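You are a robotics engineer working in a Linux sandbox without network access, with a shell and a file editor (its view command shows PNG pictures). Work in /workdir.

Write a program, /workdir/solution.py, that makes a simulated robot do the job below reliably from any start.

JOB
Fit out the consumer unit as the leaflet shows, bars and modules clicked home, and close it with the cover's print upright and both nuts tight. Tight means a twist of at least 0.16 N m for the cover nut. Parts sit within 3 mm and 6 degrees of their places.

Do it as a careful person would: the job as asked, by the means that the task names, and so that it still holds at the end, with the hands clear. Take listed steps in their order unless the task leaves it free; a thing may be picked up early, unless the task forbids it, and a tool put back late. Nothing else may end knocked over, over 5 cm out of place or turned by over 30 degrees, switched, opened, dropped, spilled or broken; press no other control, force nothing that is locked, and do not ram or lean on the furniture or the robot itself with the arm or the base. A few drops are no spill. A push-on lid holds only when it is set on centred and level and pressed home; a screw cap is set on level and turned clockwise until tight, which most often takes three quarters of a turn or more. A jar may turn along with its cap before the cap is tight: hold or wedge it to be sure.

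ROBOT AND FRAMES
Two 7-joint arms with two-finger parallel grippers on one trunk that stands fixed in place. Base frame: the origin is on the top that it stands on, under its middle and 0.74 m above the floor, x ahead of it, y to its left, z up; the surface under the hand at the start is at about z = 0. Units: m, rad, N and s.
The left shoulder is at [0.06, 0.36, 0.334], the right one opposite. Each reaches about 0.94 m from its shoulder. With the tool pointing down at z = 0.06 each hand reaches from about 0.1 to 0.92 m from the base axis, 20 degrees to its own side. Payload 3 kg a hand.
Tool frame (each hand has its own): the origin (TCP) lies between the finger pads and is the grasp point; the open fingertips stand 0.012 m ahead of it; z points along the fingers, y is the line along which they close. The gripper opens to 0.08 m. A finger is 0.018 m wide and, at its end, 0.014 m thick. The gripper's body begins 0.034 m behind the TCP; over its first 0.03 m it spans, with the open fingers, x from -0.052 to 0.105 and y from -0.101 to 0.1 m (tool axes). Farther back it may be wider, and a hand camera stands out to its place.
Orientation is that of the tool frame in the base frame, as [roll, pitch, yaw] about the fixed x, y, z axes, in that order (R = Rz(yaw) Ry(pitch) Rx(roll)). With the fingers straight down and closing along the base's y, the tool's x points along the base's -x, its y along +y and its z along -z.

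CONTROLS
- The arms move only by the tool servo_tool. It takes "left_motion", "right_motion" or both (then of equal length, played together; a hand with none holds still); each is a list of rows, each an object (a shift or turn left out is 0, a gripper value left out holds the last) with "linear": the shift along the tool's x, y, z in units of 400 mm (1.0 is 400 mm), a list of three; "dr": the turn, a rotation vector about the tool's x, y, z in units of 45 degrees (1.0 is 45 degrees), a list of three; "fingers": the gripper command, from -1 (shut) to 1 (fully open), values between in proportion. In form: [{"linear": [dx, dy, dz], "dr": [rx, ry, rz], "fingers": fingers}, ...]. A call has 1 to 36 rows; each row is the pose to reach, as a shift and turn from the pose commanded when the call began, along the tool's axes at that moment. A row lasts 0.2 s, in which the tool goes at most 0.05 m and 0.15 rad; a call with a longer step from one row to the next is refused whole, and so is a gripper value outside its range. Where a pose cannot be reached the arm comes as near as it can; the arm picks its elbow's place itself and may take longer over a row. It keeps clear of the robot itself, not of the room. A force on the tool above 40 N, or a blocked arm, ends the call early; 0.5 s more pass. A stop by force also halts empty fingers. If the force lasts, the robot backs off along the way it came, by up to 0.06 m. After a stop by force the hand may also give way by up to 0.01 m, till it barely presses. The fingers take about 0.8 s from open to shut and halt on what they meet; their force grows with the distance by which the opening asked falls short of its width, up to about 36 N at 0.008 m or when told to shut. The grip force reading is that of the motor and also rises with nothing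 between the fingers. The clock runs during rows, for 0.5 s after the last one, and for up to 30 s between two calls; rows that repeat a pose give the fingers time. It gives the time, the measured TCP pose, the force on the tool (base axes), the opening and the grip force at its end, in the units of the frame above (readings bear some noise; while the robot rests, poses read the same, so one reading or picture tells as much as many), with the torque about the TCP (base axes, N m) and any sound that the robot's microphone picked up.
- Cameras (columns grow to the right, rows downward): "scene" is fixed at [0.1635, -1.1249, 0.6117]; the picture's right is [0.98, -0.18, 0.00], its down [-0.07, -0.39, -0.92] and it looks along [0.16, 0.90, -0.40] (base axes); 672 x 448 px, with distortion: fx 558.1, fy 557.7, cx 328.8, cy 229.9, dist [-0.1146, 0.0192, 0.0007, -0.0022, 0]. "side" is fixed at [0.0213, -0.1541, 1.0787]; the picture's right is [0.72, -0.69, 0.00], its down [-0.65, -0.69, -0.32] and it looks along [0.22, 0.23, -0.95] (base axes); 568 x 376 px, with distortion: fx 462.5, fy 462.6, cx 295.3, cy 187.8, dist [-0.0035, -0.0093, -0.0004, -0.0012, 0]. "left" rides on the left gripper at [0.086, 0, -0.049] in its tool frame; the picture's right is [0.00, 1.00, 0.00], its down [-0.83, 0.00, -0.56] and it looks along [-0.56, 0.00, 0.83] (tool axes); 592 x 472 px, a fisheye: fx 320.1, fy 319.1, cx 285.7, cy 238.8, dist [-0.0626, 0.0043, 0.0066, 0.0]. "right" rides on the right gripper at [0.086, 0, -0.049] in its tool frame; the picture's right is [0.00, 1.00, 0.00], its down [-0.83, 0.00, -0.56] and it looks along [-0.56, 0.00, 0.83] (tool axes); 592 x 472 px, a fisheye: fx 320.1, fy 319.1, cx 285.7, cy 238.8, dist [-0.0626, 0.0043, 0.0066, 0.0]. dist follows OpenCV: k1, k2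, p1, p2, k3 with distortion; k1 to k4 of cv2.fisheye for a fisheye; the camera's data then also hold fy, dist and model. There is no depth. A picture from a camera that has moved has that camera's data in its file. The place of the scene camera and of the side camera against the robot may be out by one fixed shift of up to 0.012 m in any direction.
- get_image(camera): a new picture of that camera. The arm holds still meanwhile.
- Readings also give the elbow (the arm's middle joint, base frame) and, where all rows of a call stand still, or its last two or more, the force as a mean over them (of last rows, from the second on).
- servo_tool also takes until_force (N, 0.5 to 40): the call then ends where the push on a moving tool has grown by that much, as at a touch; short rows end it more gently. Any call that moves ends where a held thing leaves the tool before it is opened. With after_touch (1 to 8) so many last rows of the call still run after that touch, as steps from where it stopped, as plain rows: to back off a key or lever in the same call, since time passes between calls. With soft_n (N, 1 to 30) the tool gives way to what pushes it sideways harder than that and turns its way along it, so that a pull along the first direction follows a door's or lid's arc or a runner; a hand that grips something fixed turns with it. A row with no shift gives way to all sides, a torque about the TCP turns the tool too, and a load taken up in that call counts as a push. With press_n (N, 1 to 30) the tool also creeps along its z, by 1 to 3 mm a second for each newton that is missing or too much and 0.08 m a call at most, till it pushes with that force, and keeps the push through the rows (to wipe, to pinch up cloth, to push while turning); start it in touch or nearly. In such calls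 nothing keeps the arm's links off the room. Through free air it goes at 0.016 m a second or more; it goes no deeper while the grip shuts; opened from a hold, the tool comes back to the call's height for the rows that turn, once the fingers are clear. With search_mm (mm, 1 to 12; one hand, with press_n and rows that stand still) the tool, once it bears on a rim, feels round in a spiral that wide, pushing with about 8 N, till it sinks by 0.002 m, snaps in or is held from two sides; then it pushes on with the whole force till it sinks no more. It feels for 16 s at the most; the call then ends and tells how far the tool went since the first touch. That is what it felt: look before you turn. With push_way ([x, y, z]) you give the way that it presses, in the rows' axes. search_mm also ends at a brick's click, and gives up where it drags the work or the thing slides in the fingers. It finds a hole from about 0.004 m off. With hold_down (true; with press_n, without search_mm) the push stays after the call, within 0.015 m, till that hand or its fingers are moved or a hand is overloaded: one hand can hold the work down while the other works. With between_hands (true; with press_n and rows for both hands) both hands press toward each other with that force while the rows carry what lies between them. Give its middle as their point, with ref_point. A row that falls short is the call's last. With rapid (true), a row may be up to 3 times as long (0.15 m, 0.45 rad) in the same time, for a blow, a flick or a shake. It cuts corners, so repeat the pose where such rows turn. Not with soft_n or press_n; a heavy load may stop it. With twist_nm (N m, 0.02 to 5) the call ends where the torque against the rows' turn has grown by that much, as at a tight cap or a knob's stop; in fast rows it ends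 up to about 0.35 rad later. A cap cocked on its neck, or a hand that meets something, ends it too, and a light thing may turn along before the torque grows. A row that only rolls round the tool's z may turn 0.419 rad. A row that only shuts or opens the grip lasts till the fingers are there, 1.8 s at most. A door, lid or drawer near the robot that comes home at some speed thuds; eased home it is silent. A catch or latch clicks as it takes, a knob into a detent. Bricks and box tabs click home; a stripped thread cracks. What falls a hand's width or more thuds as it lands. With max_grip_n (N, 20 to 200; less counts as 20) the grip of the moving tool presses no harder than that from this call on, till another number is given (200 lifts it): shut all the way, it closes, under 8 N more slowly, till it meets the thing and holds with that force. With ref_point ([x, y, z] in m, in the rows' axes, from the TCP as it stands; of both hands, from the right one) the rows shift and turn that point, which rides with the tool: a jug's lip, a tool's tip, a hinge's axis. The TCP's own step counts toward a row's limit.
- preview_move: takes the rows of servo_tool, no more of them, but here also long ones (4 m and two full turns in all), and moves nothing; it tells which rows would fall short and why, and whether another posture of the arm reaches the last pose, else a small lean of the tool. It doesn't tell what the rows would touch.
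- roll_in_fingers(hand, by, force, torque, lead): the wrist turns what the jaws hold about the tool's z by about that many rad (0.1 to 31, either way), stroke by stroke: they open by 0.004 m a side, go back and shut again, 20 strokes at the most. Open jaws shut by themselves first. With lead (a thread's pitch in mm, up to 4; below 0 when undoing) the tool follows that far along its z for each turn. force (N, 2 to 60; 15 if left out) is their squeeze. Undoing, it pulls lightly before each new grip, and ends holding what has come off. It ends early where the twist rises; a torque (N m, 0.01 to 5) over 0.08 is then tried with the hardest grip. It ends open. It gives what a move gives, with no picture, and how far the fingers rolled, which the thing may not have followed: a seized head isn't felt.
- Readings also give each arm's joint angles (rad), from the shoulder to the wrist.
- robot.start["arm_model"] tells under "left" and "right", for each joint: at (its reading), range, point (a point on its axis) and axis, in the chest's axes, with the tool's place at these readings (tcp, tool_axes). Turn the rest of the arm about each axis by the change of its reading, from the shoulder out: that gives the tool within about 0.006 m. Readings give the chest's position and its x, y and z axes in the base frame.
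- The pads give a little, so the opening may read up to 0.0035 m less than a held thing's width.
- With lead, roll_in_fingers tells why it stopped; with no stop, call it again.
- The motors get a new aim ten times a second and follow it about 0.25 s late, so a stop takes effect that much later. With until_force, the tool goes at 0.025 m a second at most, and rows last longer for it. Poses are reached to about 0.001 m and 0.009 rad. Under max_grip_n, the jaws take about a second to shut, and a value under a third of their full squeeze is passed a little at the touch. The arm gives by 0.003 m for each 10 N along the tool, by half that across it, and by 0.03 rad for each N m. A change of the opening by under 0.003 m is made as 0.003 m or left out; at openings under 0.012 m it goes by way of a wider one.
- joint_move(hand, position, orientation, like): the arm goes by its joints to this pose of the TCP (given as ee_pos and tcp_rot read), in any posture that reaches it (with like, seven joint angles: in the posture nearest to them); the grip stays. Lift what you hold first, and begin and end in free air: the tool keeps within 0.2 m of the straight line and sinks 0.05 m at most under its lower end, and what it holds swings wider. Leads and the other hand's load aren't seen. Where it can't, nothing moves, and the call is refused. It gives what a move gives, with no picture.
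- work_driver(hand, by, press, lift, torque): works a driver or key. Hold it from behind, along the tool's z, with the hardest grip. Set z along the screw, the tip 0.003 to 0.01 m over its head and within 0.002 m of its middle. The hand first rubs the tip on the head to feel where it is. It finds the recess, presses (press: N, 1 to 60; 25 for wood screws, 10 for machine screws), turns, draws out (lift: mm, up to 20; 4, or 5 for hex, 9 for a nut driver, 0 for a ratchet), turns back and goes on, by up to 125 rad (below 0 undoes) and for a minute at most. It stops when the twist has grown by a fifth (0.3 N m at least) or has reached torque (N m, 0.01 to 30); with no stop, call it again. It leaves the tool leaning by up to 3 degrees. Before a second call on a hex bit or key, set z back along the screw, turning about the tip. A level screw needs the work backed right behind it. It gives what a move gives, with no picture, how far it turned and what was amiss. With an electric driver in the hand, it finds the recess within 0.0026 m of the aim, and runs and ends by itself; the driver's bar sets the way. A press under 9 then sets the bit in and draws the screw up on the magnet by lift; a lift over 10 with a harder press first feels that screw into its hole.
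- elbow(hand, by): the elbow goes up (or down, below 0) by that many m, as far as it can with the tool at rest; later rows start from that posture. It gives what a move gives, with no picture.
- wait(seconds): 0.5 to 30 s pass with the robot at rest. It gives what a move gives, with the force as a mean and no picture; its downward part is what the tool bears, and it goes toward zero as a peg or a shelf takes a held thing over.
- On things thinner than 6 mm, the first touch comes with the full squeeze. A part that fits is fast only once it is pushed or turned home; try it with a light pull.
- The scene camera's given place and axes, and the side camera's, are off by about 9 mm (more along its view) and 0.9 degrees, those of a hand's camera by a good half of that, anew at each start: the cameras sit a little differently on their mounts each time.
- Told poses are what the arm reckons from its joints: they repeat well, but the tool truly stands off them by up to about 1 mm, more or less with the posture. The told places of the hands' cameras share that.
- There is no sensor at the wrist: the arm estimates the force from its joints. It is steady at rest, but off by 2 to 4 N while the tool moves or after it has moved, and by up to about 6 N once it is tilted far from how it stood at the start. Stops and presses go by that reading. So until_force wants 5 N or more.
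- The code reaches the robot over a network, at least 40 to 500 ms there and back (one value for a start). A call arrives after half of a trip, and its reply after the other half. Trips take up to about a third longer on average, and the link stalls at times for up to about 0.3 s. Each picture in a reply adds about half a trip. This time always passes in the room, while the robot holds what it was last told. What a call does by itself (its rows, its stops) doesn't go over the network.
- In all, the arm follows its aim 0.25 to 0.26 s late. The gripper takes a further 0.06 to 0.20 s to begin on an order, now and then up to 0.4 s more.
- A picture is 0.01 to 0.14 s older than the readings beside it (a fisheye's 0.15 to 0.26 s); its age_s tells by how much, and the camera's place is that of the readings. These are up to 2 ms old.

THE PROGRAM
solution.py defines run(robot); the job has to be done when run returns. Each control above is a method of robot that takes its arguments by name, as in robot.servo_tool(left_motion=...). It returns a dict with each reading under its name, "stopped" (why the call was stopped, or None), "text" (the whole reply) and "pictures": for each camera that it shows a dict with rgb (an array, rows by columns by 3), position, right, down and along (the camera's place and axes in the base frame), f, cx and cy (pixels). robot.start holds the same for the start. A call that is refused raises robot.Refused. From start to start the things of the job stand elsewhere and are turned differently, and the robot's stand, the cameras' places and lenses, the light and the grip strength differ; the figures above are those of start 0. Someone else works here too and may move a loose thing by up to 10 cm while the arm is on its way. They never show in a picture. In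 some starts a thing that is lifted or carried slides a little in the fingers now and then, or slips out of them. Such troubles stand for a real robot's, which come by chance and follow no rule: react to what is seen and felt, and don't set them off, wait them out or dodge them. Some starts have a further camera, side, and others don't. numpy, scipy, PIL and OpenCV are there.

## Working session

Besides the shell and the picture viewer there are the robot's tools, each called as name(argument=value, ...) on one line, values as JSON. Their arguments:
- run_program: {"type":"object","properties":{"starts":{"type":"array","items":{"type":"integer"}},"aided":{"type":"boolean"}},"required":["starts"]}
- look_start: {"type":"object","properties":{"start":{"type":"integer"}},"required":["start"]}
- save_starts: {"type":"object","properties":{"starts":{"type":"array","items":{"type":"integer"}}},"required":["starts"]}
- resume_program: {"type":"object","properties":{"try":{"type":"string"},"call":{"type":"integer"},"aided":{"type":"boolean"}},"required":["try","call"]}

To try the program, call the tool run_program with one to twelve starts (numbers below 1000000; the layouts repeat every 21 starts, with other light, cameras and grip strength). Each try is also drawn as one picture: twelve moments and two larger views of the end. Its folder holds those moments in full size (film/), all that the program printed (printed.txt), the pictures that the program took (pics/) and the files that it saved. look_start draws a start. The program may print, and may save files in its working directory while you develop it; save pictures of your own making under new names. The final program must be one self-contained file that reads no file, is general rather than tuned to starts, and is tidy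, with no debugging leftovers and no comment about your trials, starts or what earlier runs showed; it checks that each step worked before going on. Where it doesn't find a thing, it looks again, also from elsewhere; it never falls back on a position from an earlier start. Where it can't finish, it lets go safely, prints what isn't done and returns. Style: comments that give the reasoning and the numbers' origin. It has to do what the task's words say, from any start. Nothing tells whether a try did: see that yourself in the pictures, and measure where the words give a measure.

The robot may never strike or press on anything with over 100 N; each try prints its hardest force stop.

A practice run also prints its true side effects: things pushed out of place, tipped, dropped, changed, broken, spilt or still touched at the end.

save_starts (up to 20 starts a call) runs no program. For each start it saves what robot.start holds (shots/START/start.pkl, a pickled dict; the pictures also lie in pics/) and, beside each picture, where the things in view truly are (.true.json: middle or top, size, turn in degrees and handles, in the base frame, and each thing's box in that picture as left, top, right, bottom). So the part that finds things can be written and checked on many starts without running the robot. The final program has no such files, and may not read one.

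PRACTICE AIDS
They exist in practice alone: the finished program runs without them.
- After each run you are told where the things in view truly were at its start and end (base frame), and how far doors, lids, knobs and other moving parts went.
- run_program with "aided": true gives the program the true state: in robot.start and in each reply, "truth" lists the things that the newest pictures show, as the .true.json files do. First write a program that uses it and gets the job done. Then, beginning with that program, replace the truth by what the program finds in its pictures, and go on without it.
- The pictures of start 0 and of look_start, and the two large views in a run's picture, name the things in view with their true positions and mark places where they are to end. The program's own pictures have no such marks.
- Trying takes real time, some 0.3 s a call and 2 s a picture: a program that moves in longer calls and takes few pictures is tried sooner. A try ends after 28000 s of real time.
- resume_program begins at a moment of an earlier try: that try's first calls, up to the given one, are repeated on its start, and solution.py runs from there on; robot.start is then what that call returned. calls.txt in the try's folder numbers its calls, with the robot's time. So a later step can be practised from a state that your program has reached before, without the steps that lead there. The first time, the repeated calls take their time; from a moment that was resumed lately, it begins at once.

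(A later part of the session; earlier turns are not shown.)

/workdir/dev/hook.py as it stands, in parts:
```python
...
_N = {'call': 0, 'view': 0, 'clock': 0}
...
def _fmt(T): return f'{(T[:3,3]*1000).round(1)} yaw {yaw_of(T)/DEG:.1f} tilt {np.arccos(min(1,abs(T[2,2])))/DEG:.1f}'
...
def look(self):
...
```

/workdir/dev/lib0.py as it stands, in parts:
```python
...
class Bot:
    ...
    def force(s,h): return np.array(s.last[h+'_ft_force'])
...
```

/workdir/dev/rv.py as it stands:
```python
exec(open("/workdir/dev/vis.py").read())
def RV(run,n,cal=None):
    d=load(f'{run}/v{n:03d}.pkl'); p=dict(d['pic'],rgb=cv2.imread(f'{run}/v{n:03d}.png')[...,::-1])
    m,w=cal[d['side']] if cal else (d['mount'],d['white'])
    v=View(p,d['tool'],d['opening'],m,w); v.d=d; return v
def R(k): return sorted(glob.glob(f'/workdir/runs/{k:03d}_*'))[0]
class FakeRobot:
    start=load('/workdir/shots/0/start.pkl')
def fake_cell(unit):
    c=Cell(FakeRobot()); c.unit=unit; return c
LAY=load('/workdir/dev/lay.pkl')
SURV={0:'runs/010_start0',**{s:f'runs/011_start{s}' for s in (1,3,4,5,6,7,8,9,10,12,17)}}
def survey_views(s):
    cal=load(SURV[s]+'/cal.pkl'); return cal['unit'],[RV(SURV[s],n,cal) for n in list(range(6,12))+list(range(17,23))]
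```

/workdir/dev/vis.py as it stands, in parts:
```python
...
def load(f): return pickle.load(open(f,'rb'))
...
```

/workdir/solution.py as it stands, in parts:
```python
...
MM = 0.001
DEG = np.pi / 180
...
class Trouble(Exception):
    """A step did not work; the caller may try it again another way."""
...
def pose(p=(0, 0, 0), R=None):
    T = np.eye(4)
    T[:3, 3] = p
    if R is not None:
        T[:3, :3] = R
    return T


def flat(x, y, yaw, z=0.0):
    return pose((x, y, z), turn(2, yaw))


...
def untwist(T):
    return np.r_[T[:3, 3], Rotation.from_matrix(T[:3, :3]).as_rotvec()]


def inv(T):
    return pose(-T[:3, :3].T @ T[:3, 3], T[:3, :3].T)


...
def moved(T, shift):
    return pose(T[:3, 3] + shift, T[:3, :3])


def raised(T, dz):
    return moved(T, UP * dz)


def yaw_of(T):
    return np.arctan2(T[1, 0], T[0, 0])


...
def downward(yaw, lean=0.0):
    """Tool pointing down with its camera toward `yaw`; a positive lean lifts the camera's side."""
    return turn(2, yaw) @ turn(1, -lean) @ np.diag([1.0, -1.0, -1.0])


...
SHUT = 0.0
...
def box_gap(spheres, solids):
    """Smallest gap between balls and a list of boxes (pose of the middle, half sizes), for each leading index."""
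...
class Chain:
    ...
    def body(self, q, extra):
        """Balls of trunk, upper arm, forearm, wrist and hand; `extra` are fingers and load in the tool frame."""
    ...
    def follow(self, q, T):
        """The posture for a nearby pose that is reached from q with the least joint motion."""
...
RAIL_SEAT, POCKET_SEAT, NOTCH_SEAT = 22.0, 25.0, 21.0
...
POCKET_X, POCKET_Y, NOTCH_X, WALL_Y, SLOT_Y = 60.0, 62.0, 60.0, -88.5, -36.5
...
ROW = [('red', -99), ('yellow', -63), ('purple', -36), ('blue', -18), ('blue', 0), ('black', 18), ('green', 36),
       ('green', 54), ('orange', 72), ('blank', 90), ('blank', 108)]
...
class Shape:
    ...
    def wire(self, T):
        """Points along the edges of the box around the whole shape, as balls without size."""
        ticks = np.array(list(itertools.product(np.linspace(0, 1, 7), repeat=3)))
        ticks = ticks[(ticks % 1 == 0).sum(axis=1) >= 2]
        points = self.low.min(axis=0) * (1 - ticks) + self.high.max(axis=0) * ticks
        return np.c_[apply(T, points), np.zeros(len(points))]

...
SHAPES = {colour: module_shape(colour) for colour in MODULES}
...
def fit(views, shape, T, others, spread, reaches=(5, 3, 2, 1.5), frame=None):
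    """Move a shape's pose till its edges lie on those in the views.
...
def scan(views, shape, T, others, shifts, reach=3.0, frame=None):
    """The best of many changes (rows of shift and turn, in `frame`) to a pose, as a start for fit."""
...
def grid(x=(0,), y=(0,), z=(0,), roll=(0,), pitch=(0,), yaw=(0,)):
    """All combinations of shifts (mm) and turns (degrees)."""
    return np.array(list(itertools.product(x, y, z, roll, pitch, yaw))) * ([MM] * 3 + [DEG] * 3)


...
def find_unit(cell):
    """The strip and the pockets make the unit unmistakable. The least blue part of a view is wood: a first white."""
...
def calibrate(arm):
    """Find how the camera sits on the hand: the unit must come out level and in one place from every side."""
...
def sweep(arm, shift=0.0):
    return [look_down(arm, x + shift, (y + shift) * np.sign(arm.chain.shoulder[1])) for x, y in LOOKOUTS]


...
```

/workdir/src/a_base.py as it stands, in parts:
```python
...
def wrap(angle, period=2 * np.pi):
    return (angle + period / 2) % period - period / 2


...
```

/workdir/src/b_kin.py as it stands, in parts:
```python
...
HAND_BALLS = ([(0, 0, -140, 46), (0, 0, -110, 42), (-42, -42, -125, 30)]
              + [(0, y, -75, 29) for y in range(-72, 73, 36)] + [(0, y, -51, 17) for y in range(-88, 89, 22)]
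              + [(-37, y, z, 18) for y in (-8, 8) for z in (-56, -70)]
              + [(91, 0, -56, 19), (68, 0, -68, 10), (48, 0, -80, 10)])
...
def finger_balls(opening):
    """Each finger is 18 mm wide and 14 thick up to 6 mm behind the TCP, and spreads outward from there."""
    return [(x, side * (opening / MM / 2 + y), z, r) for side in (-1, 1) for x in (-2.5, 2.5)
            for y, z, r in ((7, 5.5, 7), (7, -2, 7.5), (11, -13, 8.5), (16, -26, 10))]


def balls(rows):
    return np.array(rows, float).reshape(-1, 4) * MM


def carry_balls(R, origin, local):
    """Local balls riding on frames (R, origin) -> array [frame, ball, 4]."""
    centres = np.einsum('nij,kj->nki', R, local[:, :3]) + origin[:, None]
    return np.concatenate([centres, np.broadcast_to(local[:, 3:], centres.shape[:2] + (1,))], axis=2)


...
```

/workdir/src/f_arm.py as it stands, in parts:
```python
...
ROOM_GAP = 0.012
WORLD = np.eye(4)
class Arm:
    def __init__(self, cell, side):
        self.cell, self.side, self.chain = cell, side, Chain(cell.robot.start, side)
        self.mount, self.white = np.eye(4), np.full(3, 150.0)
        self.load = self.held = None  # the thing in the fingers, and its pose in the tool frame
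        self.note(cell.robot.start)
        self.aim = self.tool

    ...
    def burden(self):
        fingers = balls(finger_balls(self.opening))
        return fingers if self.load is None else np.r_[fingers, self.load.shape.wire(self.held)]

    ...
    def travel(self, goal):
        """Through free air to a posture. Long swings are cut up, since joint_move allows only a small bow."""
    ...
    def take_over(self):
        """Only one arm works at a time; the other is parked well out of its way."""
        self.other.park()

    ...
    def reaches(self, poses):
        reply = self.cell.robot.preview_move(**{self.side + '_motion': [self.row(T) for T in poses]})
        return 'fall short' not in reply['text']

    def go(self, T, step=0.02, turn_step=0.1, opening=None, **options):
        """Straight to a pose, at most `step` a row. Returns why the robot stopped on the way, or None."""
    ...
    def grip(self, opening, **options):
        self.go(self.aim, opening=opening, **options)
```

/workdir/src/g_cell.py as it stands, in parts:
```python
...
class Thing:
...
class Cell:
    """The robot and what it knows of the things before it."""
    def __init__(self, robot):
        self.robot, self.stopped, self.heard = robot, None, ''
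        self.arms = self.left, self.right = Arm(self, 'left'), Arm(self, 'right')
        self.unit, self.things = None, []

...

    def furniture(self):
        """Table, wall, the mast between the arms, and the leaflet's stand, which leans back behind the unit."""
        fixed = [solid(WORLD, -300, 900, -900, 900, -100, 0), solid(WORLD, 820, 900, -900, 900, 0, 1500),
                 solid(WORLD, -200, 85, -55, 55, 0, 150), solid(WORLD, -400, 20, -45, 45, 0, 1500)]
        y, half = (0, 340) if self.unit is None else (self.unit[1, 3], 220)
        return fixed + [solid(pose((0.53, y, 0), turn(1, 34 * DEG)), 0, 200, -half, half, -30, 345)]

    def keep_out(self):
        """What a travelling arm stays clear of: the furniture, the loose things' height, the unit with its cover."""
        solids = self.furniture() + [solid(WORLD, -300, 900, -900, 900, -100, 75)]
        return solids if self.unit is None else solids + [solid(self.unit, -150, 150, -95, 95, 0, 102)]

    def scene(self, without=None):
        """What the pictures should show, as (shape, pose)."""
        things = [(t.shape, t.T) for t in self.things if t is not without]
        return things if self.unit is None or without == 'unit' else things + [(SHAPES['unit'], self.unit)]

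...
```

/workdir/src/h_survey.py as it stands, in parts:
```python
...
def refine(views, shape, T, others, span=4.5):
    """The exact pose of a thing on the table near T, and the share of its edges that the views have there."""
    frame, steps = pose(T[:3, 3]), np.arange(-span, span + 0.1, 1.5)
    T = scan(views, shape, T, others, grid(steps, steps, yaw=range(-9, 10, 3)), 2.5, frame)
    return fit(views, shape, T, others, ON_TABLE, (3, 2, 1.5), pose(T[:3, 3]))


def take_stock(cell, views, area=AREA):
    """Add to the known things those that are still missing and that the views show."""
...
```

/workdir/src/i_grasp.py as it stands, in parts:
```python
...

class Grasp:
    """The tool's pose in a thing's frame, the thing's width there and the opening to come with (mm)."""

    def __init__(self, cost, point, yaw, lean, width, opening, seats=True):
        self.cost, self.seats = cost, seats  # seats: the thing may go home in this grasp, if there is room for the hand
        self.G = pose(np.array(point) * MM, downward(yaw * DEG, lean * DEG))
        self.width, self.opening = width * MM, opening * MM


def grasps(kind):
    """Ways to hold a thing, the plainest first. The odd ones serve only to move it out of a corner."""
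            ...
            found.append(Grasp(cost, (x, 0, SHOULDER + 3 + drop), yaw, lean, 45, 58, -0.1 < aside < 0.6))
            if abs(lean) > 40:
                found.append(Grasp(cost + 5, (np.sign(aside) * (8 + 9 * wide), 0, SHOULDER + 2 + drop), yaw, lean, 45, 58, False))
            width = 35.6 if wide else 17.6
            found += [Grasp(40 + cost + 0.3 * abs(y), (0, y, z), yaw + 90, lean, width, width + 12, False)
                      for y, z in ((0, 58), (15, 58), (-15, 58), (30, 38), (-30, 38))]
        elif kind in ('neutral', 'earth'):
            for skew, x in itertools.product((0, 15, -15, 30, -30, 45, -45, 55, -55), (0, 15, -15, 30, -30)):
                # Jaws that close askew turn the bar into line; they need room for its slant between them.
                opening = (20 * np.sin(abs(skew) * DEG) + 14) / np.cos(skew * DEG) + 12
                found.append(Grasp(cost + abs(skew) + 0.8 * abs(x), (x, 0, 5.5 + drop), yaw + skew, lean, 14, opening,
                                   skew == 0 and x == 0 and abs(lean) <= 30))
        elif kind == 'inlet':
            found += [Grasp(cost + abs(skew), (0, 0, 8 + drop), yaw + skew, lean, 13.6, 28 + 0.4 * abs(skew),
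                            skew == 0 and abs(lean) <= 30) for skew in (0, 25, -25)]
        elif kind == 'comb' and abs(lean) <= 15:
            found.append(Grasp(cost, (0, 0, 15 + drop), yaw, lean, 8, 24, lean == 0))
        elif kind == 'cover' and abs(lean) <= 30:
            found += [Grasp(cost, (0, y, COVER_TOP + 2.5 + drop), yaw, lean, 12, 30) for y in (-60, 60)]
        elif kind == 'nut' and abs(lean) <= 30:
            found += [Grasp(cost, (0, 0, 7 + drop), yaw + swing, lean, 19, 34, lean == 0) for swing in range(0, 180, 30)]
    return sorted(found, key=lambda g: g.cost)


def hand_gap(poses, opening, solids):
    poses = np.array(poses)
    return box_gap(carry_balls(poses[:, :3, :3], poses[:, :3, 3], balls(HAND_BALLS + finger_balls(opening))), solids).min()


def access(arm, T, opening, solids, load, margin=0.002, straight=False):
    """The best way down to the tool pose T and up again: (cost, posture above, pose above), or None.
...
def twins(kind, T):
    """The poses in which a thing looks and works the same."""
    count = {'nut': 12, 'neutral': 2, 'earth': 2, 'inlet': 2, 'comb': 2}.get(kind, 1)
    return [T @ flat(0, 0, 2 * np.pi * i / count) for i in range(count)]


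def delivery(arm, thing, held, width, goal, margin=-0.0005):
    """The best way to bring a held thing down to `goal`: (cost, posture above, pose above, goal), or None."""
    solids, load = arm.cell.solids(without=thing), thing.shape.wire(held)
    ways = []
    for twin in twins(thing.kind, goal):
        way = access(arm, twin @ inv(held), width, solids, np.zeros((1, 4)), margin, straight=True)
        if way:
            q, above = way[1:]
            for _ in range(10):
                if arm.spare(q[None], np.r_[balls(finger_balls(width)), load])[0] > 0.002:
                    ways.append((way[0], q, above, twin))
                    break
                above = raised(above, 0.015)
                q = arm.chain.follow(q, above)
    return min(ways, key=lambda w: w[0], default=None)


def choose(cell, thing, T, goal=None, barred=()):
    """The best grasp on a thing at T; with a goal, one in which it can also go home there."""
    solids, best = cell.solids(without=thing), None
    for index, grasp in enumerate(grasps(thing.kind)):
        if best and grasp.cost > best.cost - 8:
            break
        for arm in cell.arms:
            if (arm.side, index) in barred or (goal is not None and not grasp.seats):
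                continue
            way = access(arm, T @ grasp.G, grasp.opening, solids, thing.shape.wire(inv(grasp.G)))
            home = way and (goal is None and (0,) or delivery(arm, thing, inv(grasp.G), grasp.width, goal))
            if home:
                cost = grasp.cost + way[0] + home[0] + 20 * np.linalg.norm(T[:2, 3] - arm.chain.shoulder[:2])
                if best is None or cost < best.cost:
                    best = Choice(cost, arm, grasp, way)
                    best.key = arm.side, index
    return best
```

```bash
cd /workdir; python3 - <<'EOF'
s=open('src/i_grasp.py').read()
s=s.replace('''    def __init__(self, cost, point, yaw, lean, width, opening, seats=True):
        self.cost, self.seats = cost, seats  # seats: the thing may go home in this grasp, if there is room for the hand
        self.G = pose(np.array(point) * MM, downward(yaw * DEG, lean * DEG))
        self.width, self.opening = width * MM, opening * MM
''','''    def __init__(self, cost, point, yaw, lean, width, opening, seats=True, skew=0):
        self.cost, self.seats = cost, seats  # seats: the thing may go home in this grasp, if there is room for the hand
        self.G = pose(np.array(point) * MM, downward((yaw + skew) * DEG, lean * DEG))
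        self.held = inv(pose(self.G[:3, 3], downward(yaw * DEG, lean * DEG)))  # jaws that close askew turn it into line
        self.width, self.opening = width * MM, opening * MM
''')
s=s.replace('''                # Jaws that close askew turn the bar into line; they need room for its slant between them.
                opening = (20 * np.sin(abs(skew) * DEG) + 14) / np.cos(skew * DEG) + 12
                found.append(Grasp(cost + abs(skew) + 0.8 * abs(x), (x, 0, 5.5 + drop), yaw + skew, lean, 14, opening,
                                   skew == 0 and x == 0 and abs(lean) <= 30))
''','''                opening = (20 * np.sin(abs(skew) * DEG) + 14) / np.cos(skew * DEG) + 12  # room for the bar's slant
                effort, plain = cost + abs(skew) + 0.8 * abs(x), skew == x == 0 and abs(lean) <= 30
                found.append(Grasp(effort, (x, 0, 6 + drop), yaw, lean, 14, opening, plain, skew))
                if abs(lean) <= 15 and abs(skew) <= 30:  # by the brass, where the hand must stay high
                    found.append(Grasp(effort + 12, (x, 0, 16 + drop), yaw, lean, 8, opening, plain, skew))
''')
s=s.replace('''            found += [Grasp(cost + abs(skew), (0, 0, 8 + drop), yaw + skew, lean, 13.6, 28 + 0.4 * abs(skew),
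                            skew == 0 and abs(lean) <= 30) for skew in (0, 25, -25)]
''','''            for skew in (0, 25, -25):
                found += [Grasp(cost + abs(skew), (0, 0, 12 + drop), yaw, lean, 13.6, 28 + 0.5 * abs(skew),
                                skew == 0 and abs(lean) <= 30, skew),
                          Grasp(cost + 15 + 1.5 * abs(skew), (0, 0, 12 + drop), yaw + 90, lean, 30.4, 46, False, 0.6 * skew)]
''')
s=s.replace("thing.shape.wire(inv(grasp.G)))","thing.shape.wire(grasp.held))").replace("delivery(arm, thing, inv(grasp.G), grasp.width, goal))","delivery(arm, thing, grasp.held, grasp.width, goal))")
s=s.replace('''    for twin in twins(thing.kind, goal):
        way = access(arm, twin @ inv(held), width, solids, np.zeros((1, 4)), margin, straight=True)
        if way:''','''    for twin in twins(thing.kind, goal):
        way = access(arm, twin @ inv(held), width, solids, np.zeros((1, 4)), margin, straight=True)
        if way and hand_gap([twin @ inv(held)], width + RELEASE, solids) > margin:''')
s=s.replace('''class Grasp:''','''RELEASE = 5 * MM  # how much wider than a thing the jaws open to let go of it in a tight place


class Grasp:''')
open('src/i_grasp.py','w').write(s)
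EOF
cat > src/j_handle.py <<'EOF'


# ---------------------------------------------------------------- taking, carrying and putting down

TOUCH = 8  # N: twice the error of the force reading while the arm moves


class Lost(Trouble):
    """A thing is not where it was thought to be."""


def sight(arm, thing):
    """Measure a thing on the table afresh from where the arm stands."""
    cell = arm.cell
    T, support = refine([arm.look()], thing.shape, thing.T, cell.scene(without=thing), span=6)
    print(f'   sight {thing.kind} {support:.2f}', (untwist(inv(thing.T) @ T) * 1000).round(1))
    if support < (0.3 if thing.kind == 'nut' else 0.5):
        raise Lost(f'the {thing.kind} is no longer in its place')
    thing.T = T


def check_load(arm):
    if arm.opening < arm.width - 5 * MM:
        raise Lost(f'the {arm.load.kind} has slipped out of the fingers')


def pick(choice, thing):
    arm, grasp = choice.arm, choice.grasp
    arm.take_over()
    arm.travel(choice.posture)
    if arm.opening < 0.055:
        arm.grip(0.06)
    before = thing.T
    sight(arm, thing)
    T = thing.T @ grasp.G
    way = choice.above[:3, 3] - (before @ grasp.G)[:3, 3]
    above, near = moved(T, way), moved(T, way / way[2] * 0.04)
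    if hand_gap([T, near], grasp.opening, arm.cell.solids(without=thing)) < 0.0005 or not arm.reaches([above, near, T]):
        raise Trouble(f'the {arm.side} hand cannot get down to the {thing.kind} that way')
    blocked = arm.go(above, opening=grasp.opening) or arm.go(near, step=0.015) or arm.go(T, step=0.005, until_force=TOUCH)
    if not blocked:
        arm.grip(SHUT)
    if blocked or not -4 * MM < arm.opening - grasp.width < 2.5 * MM:
        arm.grip(grasp.opening)
        arm.go(above)
        raise Lost(f'the fingers did not close on the {thing.kind} as they should')
    arm.load, arm.held, arm.width = thing, grasp.held, arm.opening
    arm.go(above, step=0.015)
    check_load(arm)


def observe(arm):
    """From one picture: how the load sits in the fingers, and where the unit is as this camera sees it now."""
    cell, thing, view = arm.cell, arm.load, arm.look()
    check_load(arm)
    others = cell.scene(without=thing)
    # Flat pads leave a thing free only to shift between them and to turn about their common axis.
    T = scan([view], thing.shape, arm.tool @ arm.held, others,
             grid(x=np.arange(-6, 6.1), z=np.arange(-6, 6.1), pitch=range(-9, 10, 3)), 3, arm.tool)
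    T, support = fit([view], thing.shape, T, others, (0.004, 0.0007, 0.004, 0.02, 0.1, 0.02), (5, 3, 2, 1.5), arm.tool)
    print(f'   held {thing.kind} {support:.2f}', (untwist(inv(arm.tool) @ T @ inv(arm.held)) * 1000).round(1))
    if support < 0.4:
        raise Trouble(f'the {thing.kind} does not sit in the fingers as it should')
    arm.held, thing.T = inv(arm.tool) @ T, T
    unit, support = fit([view], SHAPES['unit'], cell.unit, cell.scene(without='unit'), [0.0015] * 3 + [0.004] * 3, (4, 3, 2, 1.5))
    print(f'   unit {support:.2f}', (untwist(inv(cell.unit) @ unit) * 1000).round(1))
    return unit if support > 0.6 else cell.unit


def carry(arm, goal):
    """Bring the load above a goal; returns the one of its equal poses that suits the arm."""
    way = delivery(arm, arm.load, arm.held, arm.width, goal, margin=-0.002)
    if way is None:
        raise Trouble(f'the {arm.side} arm cannot bring the {arm.load.kind} there in this grasp')
    arm.travel(way[1])
    check_load(arm)
    return way[3]


def let_go(arm, opening):
    """Take the weight off, open, and rise till the hand is above everything."""
    arm.go(arm.tool)
    arm.load.T = arm.tool @ arm.held
    arm.grip(opening)
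    arm.load = None
    withdraw(arm)


def withdraw(arm):
    T, q = arm.aim, arm.q
    for _ in range(12):
        T = raised(T, 0.015)
        q = arm.chain.follow(q, T)
        if box_gap(arm.chain.body(q[None], arm.burden())[-1], arm.cell.keep_out())[0] > ROOM_GAP + 0.003:
            break
    arm.go(T, step=0.015)


def put_down(arm, spot):
    thing = arm.load
    spot = carry(arm, spot)
    observe(arm)
    T = spot @ inv(arm.held)
    arm.go(raised(T, 0.012), step=0.015)
    arm.go(raised(T, -0.002), step=0.002, until_force=TOUCH - 2)
    check_load(arm)
    let_go(arm, arm.width + 12 * MM)
    thing.T = spot


def free_spot(cell, thing, choice, goal):
    """A clear place on the table to which this grasp can bring a thing, and from which it can go on to its goal."""
    solids = cell.solids(without=thing)[1:]
    spots = [flat(x, y, yaw_of(cell.unit)) for x in np.arange(0.15, 0.5, 0.02) for y in np.arange(-0.5, 0.5, 0.02)]
    spots = [T for T in spots if all(cv2.pointPolygonTest(cell.table, p[:2].tolist(), False) > 0 for p in thing.shape.wire(T)[::20])]
    room = np.array([box_gap(thing.shape.wire(T)[None, ::3], solids)[0] for T in spots])
    from_bases = np.min([[np.linalg.norm(T[:2, 3] - arm.chain.shoulder[:2]) for T in spots] for arm in cell.arms], axis=0)
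    trip = np.array([np.linalg.norm(T[:2, 3] - thing.T[:2, 3]) for T in spots])
    merit = np.minimum(room, 0.045) + 0.3 * np.minimum(from_bases, 0.3) - 0.03 * trip
    tried = []
    for i in np.argsort(-merit):
        if room[i] > 0.014 and len(tried) < 40 and all(np.linalg.norm(spots[i][:2, 3] - p) > 0.035 for p in tried):
            tried.append(spots[i][:2, 3])
            if delivery(choice.arm, thing, choice.grasp.held, choice.grasp.width + 7 * MM, spots[i], margin=0.003):
                onward = goal is None or choose(cell, thing, spots[i], goal, limit=45)
                if onward:
                    return spots[i]
    return None


def fetch(cell, kind, goal):
    """Take a thing of this kind so that it can go to `goal`; if none can be taken so, move one to a better place."""
    barred = set()
    for _ in range(8):
        things = [t for t in cell.things if t.kind == kind and not t.seated]
        for target, limit in ((goal, 65), (None, np.inf)):
            choices = [(choose(cell, t, t.T, target, barred, limit), t) for t in things]
            choice, thing = min(choices, key=lambda c: c[0].cost if c[0] else np.inf)
            if choice:
                break
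        else:
            raise Trouble(f'no hand can get at the {kind}')
        spot = None if target is not None else free_spot(cell, thing, choice, goal)
        print(f' choice {choice.key} cost {choice.cost:.0f} q {choice.posture.round(2)}', _fmt(thing.T @ choice.grasp.G), spot is not None and _fmt(spot))
        try:
            if target is None and spot is None:
                raise Trouble(f'there is no room to put the {kind} down')
            pick(choice, thing)
        except Lost:
            raise
        except Trouble as trouble:
            print(trouble)
            barred.add(choice.key)
            continue
        if target is not None:
            return choice.arm
        put_down(choice.arm, spot)
        barred.clear()
    raise Trouble(f'the {kind} could not be taken')


# ---------------------------------------------------------------- clicking things home

def press(arm):
    """Push down from a touch until it clicks. The arm gives 3 mm for each 10 N, and stops by itself at 40 N."""
    start, arm.cell.heard = arm.tool, ''
    for depth in (3, 5, 7, 8.5, 9.7, 10.7):
        stopped = arm.go(raised(start, -depth * MM), step=0.002)
        if stopped or arm.cell.heard or arm.force[2] > 34:
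            break
    return bool(arm.cell.heard)


def seat(arm, place, entry, lead=(0, 0)):
    """Click the load home at `place` in the unit. It meets its guides `entry` above that, and comes in from `lead`."""
    cell, thing = arm.cell, arm.load
    place = inv(cell.unit) @ carry(arm, cell.unit @ place)
    lead = pose((*lead, 0))
    arm.go(raised(observe(arm) @ lead @ place, entry + 0.02) @ inv(arm.held), step=0.015)
    arm.go(raised(arm.aim, -0.015), step=0.005, until_force=TOUCH)
    unit = observe(arm)
    T = unit @ place @ inv(arm.held)
    arm.go(raised(T, entry + 0.002), step=0.003)
    arm.go(raised(T, -0.001), step=0.0015, until_force=TOUCH)
    print('   touch', (untwist(inv(unit @ place) @ arm.tool @ arm.held) * 1000).round(1))
    clicked = press(arm)
    print('   pressed', clicked, (untwist(inv(unit @ place) @ arm.tool @ arm.held) * 1000).round(1))
    let_go(arm, arm.width + RELEASE + 1 * MM)
    thing.T, thing.seated = cell.unit @ place, True
    view = arm.look()
    unit, s0 = fit([view], SHAPES['unit'], cell.unit, cell.scene(without='unit'), [0.0015] * 3 + [0.004] * 3, (4, 3, 2, 1.5))
    T, support = fit([view], thing.shape, unit @ place, cell.scene(without=thing), [0.002] * 3 + [0.03] * 3, (4, 3, 2, 1.5))
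    print(f'   after {s0:.2f} {support:.2f}', (untwist(inv(unit @ place) @ T) * 1000).round(1))


def at(x, y, z):
    return pose(np.array([x, y, z]) * MM)


STEPS = ([('neutral', at(-POCKET_X, POCKET_Y, POCKET_SEAT), 0.003, (0, 0)), ('earth', at(POCKET_X, POCKET_Y, POCKET_SEAT), 0.003, (0, 0))]
         + [('inlet', at(s * NOTCH_X, WALL_Y, NOTCH_SEAT), 0.024, (0, 0)) for s in (-1, 1)]
         + [(colour, at(x, 0, RAIL_SEAT), 0.0055, (0.003, 0)) for colour, x in ROW])


def survey(cell):
    cell.unit = find_unit(cell)
    views = []
    for arm in cell.arms:
        arm.take_over()
        calibrate(arm)
        views += sweep(arm)
    take_stock(cell, views)
    # The table is convex, so it lies under everything between the things that stand on it.
    cell.table = cv2.convexHull(np.concatenate([shape.wire(T)[:, :2] for shape, T in cell.scene()]).astype(np.float32))
EOF
python3 - <<'EOF'
s=open('/workdir/src/i_grasp.py').read()
s=s.replace("def choose(cell, thing, T, goal=None, barred=()):","def choose(cell, thing, T, goal=None, barred=(), limit=np.inf):")
s=s.replace("if best and grasp.cost > best.cost - 8:","if grasp.cost > (best.cost if best else limit) - 8:")
s=s.replace("if best is None or cost < best.cost:","if cost < (best.cost if best else limit):")
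open('/workdir/src/i_grasp.py','w').write(s)
s=open('/workdir/src/f_arm.py').read()
s=s.replace("self.load = self.held = None  # the thing in the fingers, and its pose in the tool frame","self.load = self.held = self.width = None  # the thing in the fingers, its pose in the tool frame, their opening")
open('/workdir/src/f_arm.py','w').write(s)
s=open('/workdir/src/g_cell.py').read()
s=s.replace("self.unit, self.things = None, []","self.unit, self.table, self.things = None, None, []")
open('/workdir/src/g_cell.py','w').write(s)
EOF
cat >> dev/hook.py <<'EOF'
class Counted:
    def __init__(self, robot): self._r = robot; self.start = robot.start; self.Refused = robot.Refused; self.n = 0
    def __getattr__(self, k):
        f = getattr(self._r, k)
        def g(**a):
            self.n += 1
            return f(**a)
        return g
def checkpoint(cell, name):
    st = dict(n=cell.robot.n, unit=cell.unit, table=cell.table, things=[{k: v for k, v in vars(t).items() if k != 'shape'} for t in cell.things], view=_N['view'],
              start={k: v for k, v in cell.robot.start.items() if k not in ('pictures', 'truth', 'text')},
              arms={a.side: dict({k: v for k, v in vars(a).items() if k not in ('cell', 'chain', 'load')}, load=None if a.load is None else cell.things.index(a.load)) for a in cell.arms})
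    pickle.dump(st, open(f'ck_{name}.pkl', 'wb')); print(f'== checkpoint {name} after call {cell.robot.n} clock {_N["clock"]:.0f} cpu {time.process_time():.0f}')
def begin(robot):
    robot = Counted(robot)
    if not STATE: return Cell(robot)
    st = pickle.loads(zlib.decompress(base64.b64decode(STATE))); robot.start = st['start']; robot.n = st['n']; _N['view'] = st['view']
    cell = Cell(robot); cell.unit, cell.table = st['unit'], st['table']
    for d in st['things']:
        t = Thing(d['kind'], d['T']); vars(t).update(d); cell.things.append(t)
    for a in cell.arms:
        vars(a).update(st['arms'][a.side]); a.load = None if a.load is None else cell.things[a.load]
    return cell
STATE = ''
EOF
cat > dev/mk.sh <<'EOF'
#!/bin/bash
# mk.sh main.py [checkpoint.pkl]
cd /workdir; cat src/[a-y]_*.py dev/hook.py "$1" > solution.py
if [ -n "$2" ]; then python3 -c "
import sys,base64,zlib,pickle
b=open('$2','rb').read(); print('resume at call',pickle.loads(b)['n'],file=sys.stderr); print('STATE =',repr(base64.b64encode(zlib.compress(b)).decode()))" >> solution.py; fi
python3 -m py_compile solution.py
EOF
cat > dev/m2.py <<'EOF'
FIRST, LAST = 0, 6
def run(robot):
    global VERBOSE
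    cell = begin(robot)
    if not STATE:
        survey(cell); checkpoint(cell, 'survey')
    VERBOSE = True
    for i, (kind, place, entry, lead) in list(enumerate(STEPS))[FIRST:LAST]:
        print('STEP', i, kind)
        arm = fetch(cell, kind, cell.unit @ place)
        seat(arm, place, entry, lead)
        checkpoint(cell, i)
EOF
dev/mk.sh dev/m2.py; cat > dev/t17.py <<'EOF'
exec(open("dev/rv.py").read())
U,st=load('dev/stock0.pkl'); c=fake_cell(U); c.things=[Thing(k,T) for k,T in st]
c.table=cv2.convexHull(np.concatenate([shape.wire(T)[:, :2] for shape, T in c.scene()]).astype(np.float32))
for kind,place,_,_ in STEPS[:2]:
    t=[t for t in c.things if t.kind==kind][0]; t0=time.time(); print(choose(c,t,t.T,U@place,limit=65)); ch=choose(c,t,t.T); print(ch.key,ch.cost,time.time()-t0)
    s=free_spot(c,t,ch,U@place); print(s[:3,3],time.time()-t0); t.T=U@place
EOF
python3 dev/t17.py
```

```text
None
('left', 388) 85.41765743326192 8.376258850097656Traceback (most recent call last):
  File "/workdir/dev/t17.py", line 6, in <module>
    s=free_spot(c,t,ch,U@place); print(s[:3,3],time.time()-t0); t.T=U@place
                                       ~^^^^^^
TypeError: 'NoneType' object is not subscriptable
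```

```bash
cd /workdir; cat > dev/t17.py <<'EOF'
exec(open("dev/rv.py").read())
U,st=load('dev/stock0.pkl'); c=fake_cell(U); c.things=[Thing(k,T) for k,T in st]
c.table=cv2.convexHull(np.concatenate([shape.wire(T)[:, :2] for shape, T in c.scene()]).astype(np.float32))
kind,place=STEPS[0][:2]
t=[t for t in c.things if t.kind==kind][0]; g=grasps(kind)[388]; ch=choose(c,t,t.T)
print(g.G.round(3),g.width,g.opening,ch.posture)
for x in np.arange(0.15,0.26,0.02):
  row=[]
  for y in np.arange(-0.1,0.42,0.04):
    S=flat(x,y,-np.pi/2); room=box_gap(t.shape.wire(S)[None,::3],c.solids(without=t)[1:])[0]
    if room<0.014: row.append('   .   '); continue
    d=delivery(ch.arm,t,g.held,g.width+0.007,S,0.003); o=choose(c,t,S,U@place,limit=45)
    row.append(f'{"D" if d else "-"}{o.arm.side[0]+str(round(o.cost)) if o else "-":3s}{room*1000:3.0f}')
  print(round(x,2),' '.join(row))
EOF
python3 dev/t17.py
```

```text
[[-0.612 -0.5   -0.612  0.   ]
 [-0.354  0.866 -0.354  0.   ]
 [ 0.707  0.    -0.707  0.021]
 [ 0.     0.     0.     1.   ]] 0.014 0.039712812921102035 [ 0.9856 -0.1036  0.0644  2.9247 -0.4332  1.0653 -0.1968]
0.15 --   27 --   26 --   33 --   42 -r43 20    .       .       .    --   24 --   64 --   77 --   73 --   73
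0.17    .       .    --   19 --   22 -r36 19    .       .       .    -r26 24 --   64 --   58 --   53 --   53
0.19    .       .       .       .       .       .       .       .    -r22 26 --   61 --   41 --   34 --   34
0.21    .       .       .       .       .    -r15 26 -r13 30 -r15 31 -r16 38 -r41 41 --   29 --   15 --   15
0.23    .       .       .       .       .    -r25 21 -r25 21 -r26 21 -r28 21 -r32 21 --   21    .       .   
0.25    .       .       .       .       .       .       .       .       .       .       .       .       .   
```

```bash
cd /workdir; python3 - <<'EOF'
s=open('src/j_handle.py').read()
i,j=s.index("def free_spot"),s.index("def fetch")
s=s[:i]+'''def free_spot(cell, thing, choice, goal):
    """A clear place on the table to which this grasp can bring a thing, and from which it can go on to its goal."""
    solids, grasp = cell.solids(without=thing), choice.grasp
    plain, outline = grasps(thing.kind)[0], thing.shape.wire(WORLD)[::3]
    spots = []
    for x, y in itertools.product(np.arange(0.15, 0.5, 0.025), np.arange(-0.5, 0.5, 0.025)):
        inside = cv2.pointPolygonTest(cell.table, (float(x), float(y)), True)
        near = [s for s in solids if np.linalg.norm(s[0][:2, 3] - (x, y)) < np.linalg.norm(s[1]) + 0.2]
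        if inside < np.linalg.norm(outline[:, :2], axis=1).max() or box_gap(balls([(x / MM, y / MM, 10, 18)]), near[1:]) < 0:
            continue
        poses = np.array([flat(x, y, yaw_of(cell.unit) + yaw) for yaw in np.arange(-180, 180, 30) * DEG])
        room = box_gap(carry_balls(poses[:, :3, :3], poses[:, :3, 3], outline), near[1:])
        fits = ((room > 0.014) & (hand_gap(poses @ inv(grasp.held), grasp.width + 12 * MM, near) > 0.002)
                & (hand_gap(poses @ plain.G, plain.opening, near) > 0.002))
        from_bases = min(np.linalg.norm(arm.chain.shoulder[:2] - (x, y)) for arm in cell.arms)
        # Best are roomy places away from the arms' bases that need a short trip and little turning.
        spots += [(min(r, 0.04) + 0.3 * min(from_bases, 0.28) - 0.03 * np.linalg.norm(thing.T[:2, 3] - (x, y))
                   - 0.008 * abs(wrap(yaw_of(T) - yaw_of(thing.T))), T) for r, T in zip(room[fits], poses[fits])]
    for _, T in sorted(spots, key=lambda s: -s[0])[:60]:
        if delivery(choice.arm, thing, grasp.held, grasp.width + 7 * MM, [T], margin=0.002):
            if goal is None or choose(cell, thing, T, goal, limit=45):
                return T
    return None


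'''+s[j:]
s=s.replace('''def carry(arm, goal):
    """Bring the load above a goal; returns the one of its equal poses that suits the arm."""
    way = delivery(arm, arm.load, arm.held, arm.width, goal, margin=-0.002)''','''def carry(arm, goals):
    """Bring the load above the one of some equal goals that suits the arm, and return that."""
    way = delivery(arm, arm.load, arm.held, arm.width, goals, margin=-0.002)''')
s=s.replace("spot = carry(arm, spot)","carry(arm, [spot])").replace("carry(arm, cell.unit @ place)","carry(arm, twins(thing.kind, cell.unit @ place))")
open('src/j_handle.py','w').write(s)
s=open('src/i_grasp.py').read()
s=s.replace("balls(HAND_BALLS + finger_balls(opening))), solids).min()","balls(HAND_BALLS + finger_balls(opening))), solids)")
s=s.replace("def delivery(arm, thing, held, width, goal, margin=-0.0005):","def delivery(arm, thing, held, width, goals, margin=-0.0005):").replace("down to `goal`: (cost","down to one of some goals: (cost")
s=s.replace("for twin in twins(thing.kind, goal):","for goal in goals:").replace("twin @ inv(held)","goal @ inv(held)").replace("q, above, twin))","q, above, goal))")
s=s.replace("grasp.held, grasp.width, goal))","grasp.held, grasp.width, twins(thing.kind, goal)))")
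open('src/i_grasp.py','w').write(s)
s=open('src/j_handle.py').read()
s=s.replace("arm.cell.solids(without=thing)) < 0.0005","arm.cell.solids(without=thing)).min() < 0.0005")
open('src/j_handle.py','w').write(s)
EOF
cat > dev/t17.py <<'EOF'
exec(open("dev/rv.py").read())
U,st=load('dev/stock0.pkl'); c=fake_cell(U); c.things=[Thing(k,T) for k,T in st]
c.table=cv2.convexHull(np.concatenate([shape.wire(T)[:, :2] for shape, T in c.scene()]).astype(np.float32))
for kind,place,_,_ in STEPS[:2]:
    t=[t for t in c.things if t.kind==kind][0]; t0=time.time(); print(choose(c,t,t.T,U@place,limit=65)); ch=choose(c,t,t.T); print(ch.key,ch.cost,time.time()-t0)
    s=free_spot(c,t,ch,U@place); print(s is not None and (s[:3,3],yaw_of(s)/DEG),time.time()-t0); t.T=U@place
EOF
python3 dev/t17.py
```

```text
None
('left', 388) 85.41765743326192 8.465137243270874
False 9.489775657653809
None
('left', 15) 60.173032756831624 5.532062768936157
(array([0.175, 0.05 , 0.   ]), np.float64(-120.11189677944225)) 6.827570676803589
```

```bash
cd /workdir; python3 - <<'EOF'
s=open('src/j_handle.py').read()
s=s.replace('''    # The table is convex, so it lies under everything between the things that stand on it.
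    cell.table = cv2.convexHull(np.concatenate([shape.wire(T)[:, :2] for shape, T in cell.scene()]).astype(np.float32))''','''    cell.note_table()''')
open('src/j_handle.py','w').write(s)
s=open('src/g_cell.py').read()
s=s.replace('''    def furniture(self):''','''    def note_table(self):
        """The table is convex, so it lies under everything between the things and the arms that stand on it."""
        feet = [shape.wire(T)[:, :2] for shape, T in self.scene()] + [arm.chain.shoulder[None, :2] for arm in self.arms]
        self.table = cv2.convexHull(np.concatenate(feet).astype(np.float32))

    def furniture(self):''')
open('src/g_cell.py','w').write(s)
s=open('dev/t17.py').read()
s=s.replace("c.table=cv2.convexHull(np.concatenate([shape.wire(T)[:, :2] for shape, T in c.scene()]).astype(np.float32))","c.note_table()")
open('dev/t17.py','w').write(s)
EOF
python3 dev/t17.py
```

```text
None
('left', 388) 85.41765743326192 8.683703660964966
False 10.19341516494751
None
('left', 15) 60.173032756831624 5.798890829086304
(array([0.175, 0.05 , 0.   ]), np.float64(-120.11189677944225)) 7.2702131271362305
```

```bash
cd /workdir; cat > dev/t18.py <<'EOF'
exec(open("dev/rv.py").read())
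U,st=load('dev/stock0.pkl'); c=fake_cell(U); c.things=[Thing(k,T) for k,T in st]; c.note_table()
t=[t for t in c.things if t.kind=='neutral'][0]; g=grasps('neutral')[388]; plain=grasps('neutral')[0]; sol=c.solids(without=t); outline=t.shape.wire(WORLD)[::3]
for x in np.arange(0.125,0.26,0.025):
  row=[]
  for y in np.arange(-0.05,0.36,0.025):
    poses=np.array([flat(x,y,yaw) for yaw in np.arange(-180,180,30)*DEG]); room=box_gap(carry_balls(poses[:,:3,:3],poses[:,:3,3],outline),sol[1:])>0.014
    a=hand_gap(poses@inv(g.held),0.026,sol)>0.002; b=hand_gap(poses@plain.G,plain.opening,sol)>0.002
    d=sum(bool(delivery(c.left,t,g.held,0.021,[T],0.002)) for T in poses[room&a&b])
    row.append(f'{room.sum():x}{(room&a).sum():x}{(room&a&b).sum():x}{d}')
  print(round(x,3),' '.join(row))
EOF
python3 dev/t18.py
```

```text
0.125 4000 2000 2000 2000 4100 6200 8410 4200 4110 8660 c990 cbb1 ccc0 ccc0 ccc0 ccc0 ccc0
0.15 8000 a000 8100 8200 a100 8220 4000 0000 0000 5000 8880 caa0 ccc0 ccc0 ccc0 ccc0 ccc0
0.175 4000 6000 4000 4000 7000 8110 4000 0000 0000 4000 8660 c770 c880 cbb0 ccc0 cbb0 caa0
0.2 2000 4000 0000 0000 0000 8000 8000 4000 4000 8110 a330 c550 c550 c881 c771 8880 6660
0.225 0000 0000 0000 0000 0000 0000 2000 2000 2000 2000 2000 2110 4110 6330 a330 8661 2000
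0.25 0000 0000 0000 0000 0000 0000 0000 0000 0000 0000 0000 0000 0000 4000 8220 8220 1000
```

```bash
cd /workdir; python3 - <<'EOF'
s=open('src/j_handle.py').read()
i,j=s.index("    for _, T in sorted(spots, key"),s.index("def fetch")
s=s[:i]+'''    usable = list(itertools.islice((T for _, T in sorted(spots, key=lambda s: -s[0])[:500]
                                    if delivery(choice.arm, thing, grasp.held, grasp.width + 7 * MM, [T], margin=0.002)), 12))
    # Failing a place from which it can go straight on, one will do from which it is easier to take than now.
    for target, limit in ((goal, 35), (goal, 65), (None, min(50, choice.cost - 10))):
        for T in usable:
            if goal is None or choose(cell, thing, T, target, limit=limit):
                return T
    return None


'''+s[j:]
open('src/j_handle.py','w').write(s)
EOF
python3 dev/t17.py; dev/mk.sh dev/m2.py
```

```text
None
('left', 388) 85.41765743326192 8.761670351028442
(array([0.2  , 0.275, 0.   ]), np.float64(-0.11189677944226065)) 15.023544549942017
None
('left', 15) 60.173032756831624 5.725067138671875
(array([0.175, 0.05 , 0.   ]), np.float64(-120.11189677944225)) 8.636664867401123
```

run_program(starts=[0], aided=true)

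```text
start 0: the program crashed; ended at 204 s after 91 calls; force stops 0; side effects: cu neutral bar is still touched; picture: runs/012_start0/film.png
truly, at the start (base frame, m): cable inlet middle [0.166, 0.137, 0.012], turned -92.0 degrees; cable inlet middle [0.208, 0.014, 0.012], turned -101.0 degrees; comb busbar middle [0.485, -0.17, 0.015], turned -90.0 degrees; consumer unit cover middle [0.396, 0.43, 0.028], turned -83.0 degrees; neutral bar middle [0.164, 0.264, 0.011], turned -122.0 degrees; earth bar middle [0.252, 0.406, 0.011], turned -110.0 degrees; red main switch middle [0.376, -0.231, 0.037], turned -92.0 degrees; yellow trip switch middle [0.394, -0.103, 0.037], turned -107.0 degrees; purple marked breaker middle [0.251, -0.254, 0.037], turned -94.0 degrees; blue marked breaker middle [0.224, -0.096, 0.037], turned -100.0 degrees; blue marked breaker middle [0.137, -0.246, 0.037], turned -113.0 degrees; black marked breaker middle [0.259, -0.199, 0.037], turned -97.0 degrees; green marked breaker middle [0.25, -0.321, 0.037], turned -65.0 degrees; green marked breaker middle [0.282, -0.149, 0.037], turned -80.0 degrees; stair timer module middle [0.393, -0.168, 0.035], turned -98.0 degrees; blank module middle [0.402, -0.306, 0.033], turned -99.0 degrees
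truly, at the end (base frame, m): cable inlet middle [0.166, 0.137, 0.012], turned -92.0 degrees; cable inlet middle [0.208, 0.014, 0.012], turned -101.0 degrees; comb busbar middle [0.485, -0.17, 0.015], turned -90.0 degrees; consumer unit cover middle [0.396, 0.43, 0.028], turned -83.0 degrees; neutral bar middle [0.153, 0.254, 0.153], turned -68.0 degrees; earth bar middle [0.252, 0.406, 0.011], turned -110.0 degrees; red main switch middle [0.376, -0.231, 0.037], turned -92.0 degrees; yellow trip switch middle [0.394, -0.103, 0.037], turned -107.0 degrees; purple marked breaker middle [0.251, -0.254, 0.037], turned -94.0 degrees; blue marked breaker middle [0.224, -0.096, 0.037], turned -100.0 degrees; blue marked breaker middle [0.137, -0.246, 0.037], turned -113.0 degrees; black marked breaker middle [0.259, -0.199, 0.037], turned -97.0 degrees; green marked breaker middle [0.25, -0.321, 0.037], turned -65.0 degrees; green marked breaker middle [0.282, -0.149, 0.037], turned -80.0 degrees; stair timer module middle [0.393, -0.168, 0.035], turned -98.0 degrees; blank module middle [0.402, -0.306, 0.033], turned -99.0 degrees
 cost 85 q [ 0.98 -0.1   0.07  2.92 -0.43  1.07 -0.2 ] [163.8 265.1  20.9] yaw 88.1 tilt 45.0 [200. 275.   0.] yaw -0.1 tilt 0.0
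   [163s] joint_move r [ 138.7 -813.6  524.5] yaw 99.8 tilt 0.2 F [-0.3 -1.9  1.1] M [0.27 0.01 0.21] w 80.0  
   [168s] joint_move l [395.2 480.1 318.5] yaw -167.3 tilt 26.1 F [ 1.7  0.7 -1.6] M [-0.19  0.2  -0.18] w 80.0  
   [170s] joint_move l [201.8 265.  185.6] yaw 122.2 tilt 52.3 F [ 2.1 -0.6 -1.1] M [-0.05  0.16 -0.14] w 80.0  
   [172s] joint_move l [203.9 229.1 110.4] yaw 88.1 tilt 45.0 F [1.1 0.3 0.1] M [-0.21  0.28 -0.02] w 80.0  
   view 23 left
   sight neutral 0.64 [ 0.6 -0.7  0.  -0.   0.  -4.1]
the left hand cannot get down to the neutral that way
 choice ('left', 568) cost 93 q [ 1.23 -0.14 -0.    2.97 -0.3   1.08 -0.13] [154.9 252.3  20.9] yaw 87.9 tilt 45.0 [150. 250.   0.] yaw -60.1 tilt 0.0
   [189s] joint_move l [153.6 223.  111.1] yaw 87.9 tilt 45.0 F [ 1.   0.8 -1. ] M [-0.15  0.12  0.  ] w 80.0  
   view 24 left
   sight neutral 1.00 [ 0.1  1.6  0.1 -0.  -0.   1.5]
   [192s] servo_tool l [155.1 221.9 111. ] yaw 87.9 tilt 45.0 F [ 0.5  0.9 -1. ] M [-0.16  0.11 -0.02] w 40.0  
   [194s] servo_tool l [155.  238.9  61.2] yaw 87.9 tilt 45.0 F [ 1.8 -1.5  0. ] M [-0.02  0.13  0.14] w 40.0  
   [197s] servo_tool l [155.9 251.9  21.3] yaw 87.9 tilt 45.0 F [ 1.4 -0.3 -0.6] M [-0.16  0.17 -0.04] w 40.0  
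   [198s] servo_tool l [155.8 251.8  21.5] yaw 87.9 tilt 44.9 F [ 1.  -0.3  0.8] M [-0.19  0.21 -0.05] w 13.3  
   [200s] servo_tool l [155.2 222.3 111.4] yaw 88.0 tilt 45.0 F [ 1.2 -0.9 -2.6] M [-0.08  0.24 -0.06] w 13.3  
   [202s] joint_move l [159.4 237.7 171.3] yaw 119.9 tilt 44.8 F [ 8.4  0.6 -3.8] M [ 0.16  0.17 -0.45] w 13.9  
   view 25 left
   held neutral 0.20 [ -1.5  -0.1   4.8   0.8 144.6  -0.5]
Traceback (most recent call last):
  File "solution.py", line 1368, in run
    arm = fetch(cell, kind, cell.unit @ place)
  File "solution.py", line 1250, in fetch
    put_down(choice.arm, spot)
    ~~~~~~~~^^^^^^^^^^^^^^^^^^
  File "solution.py", line 1187, in put_down
    observe(arm)
    ~~~~~~~^^^^^
  File "solution.py", line 1148, in observe
    raise Trouble(f'the {thing.kind} does not sit in the fingers as it should')
<run_path>.Trouble: the neutral does not sit in the fingers as it should
```

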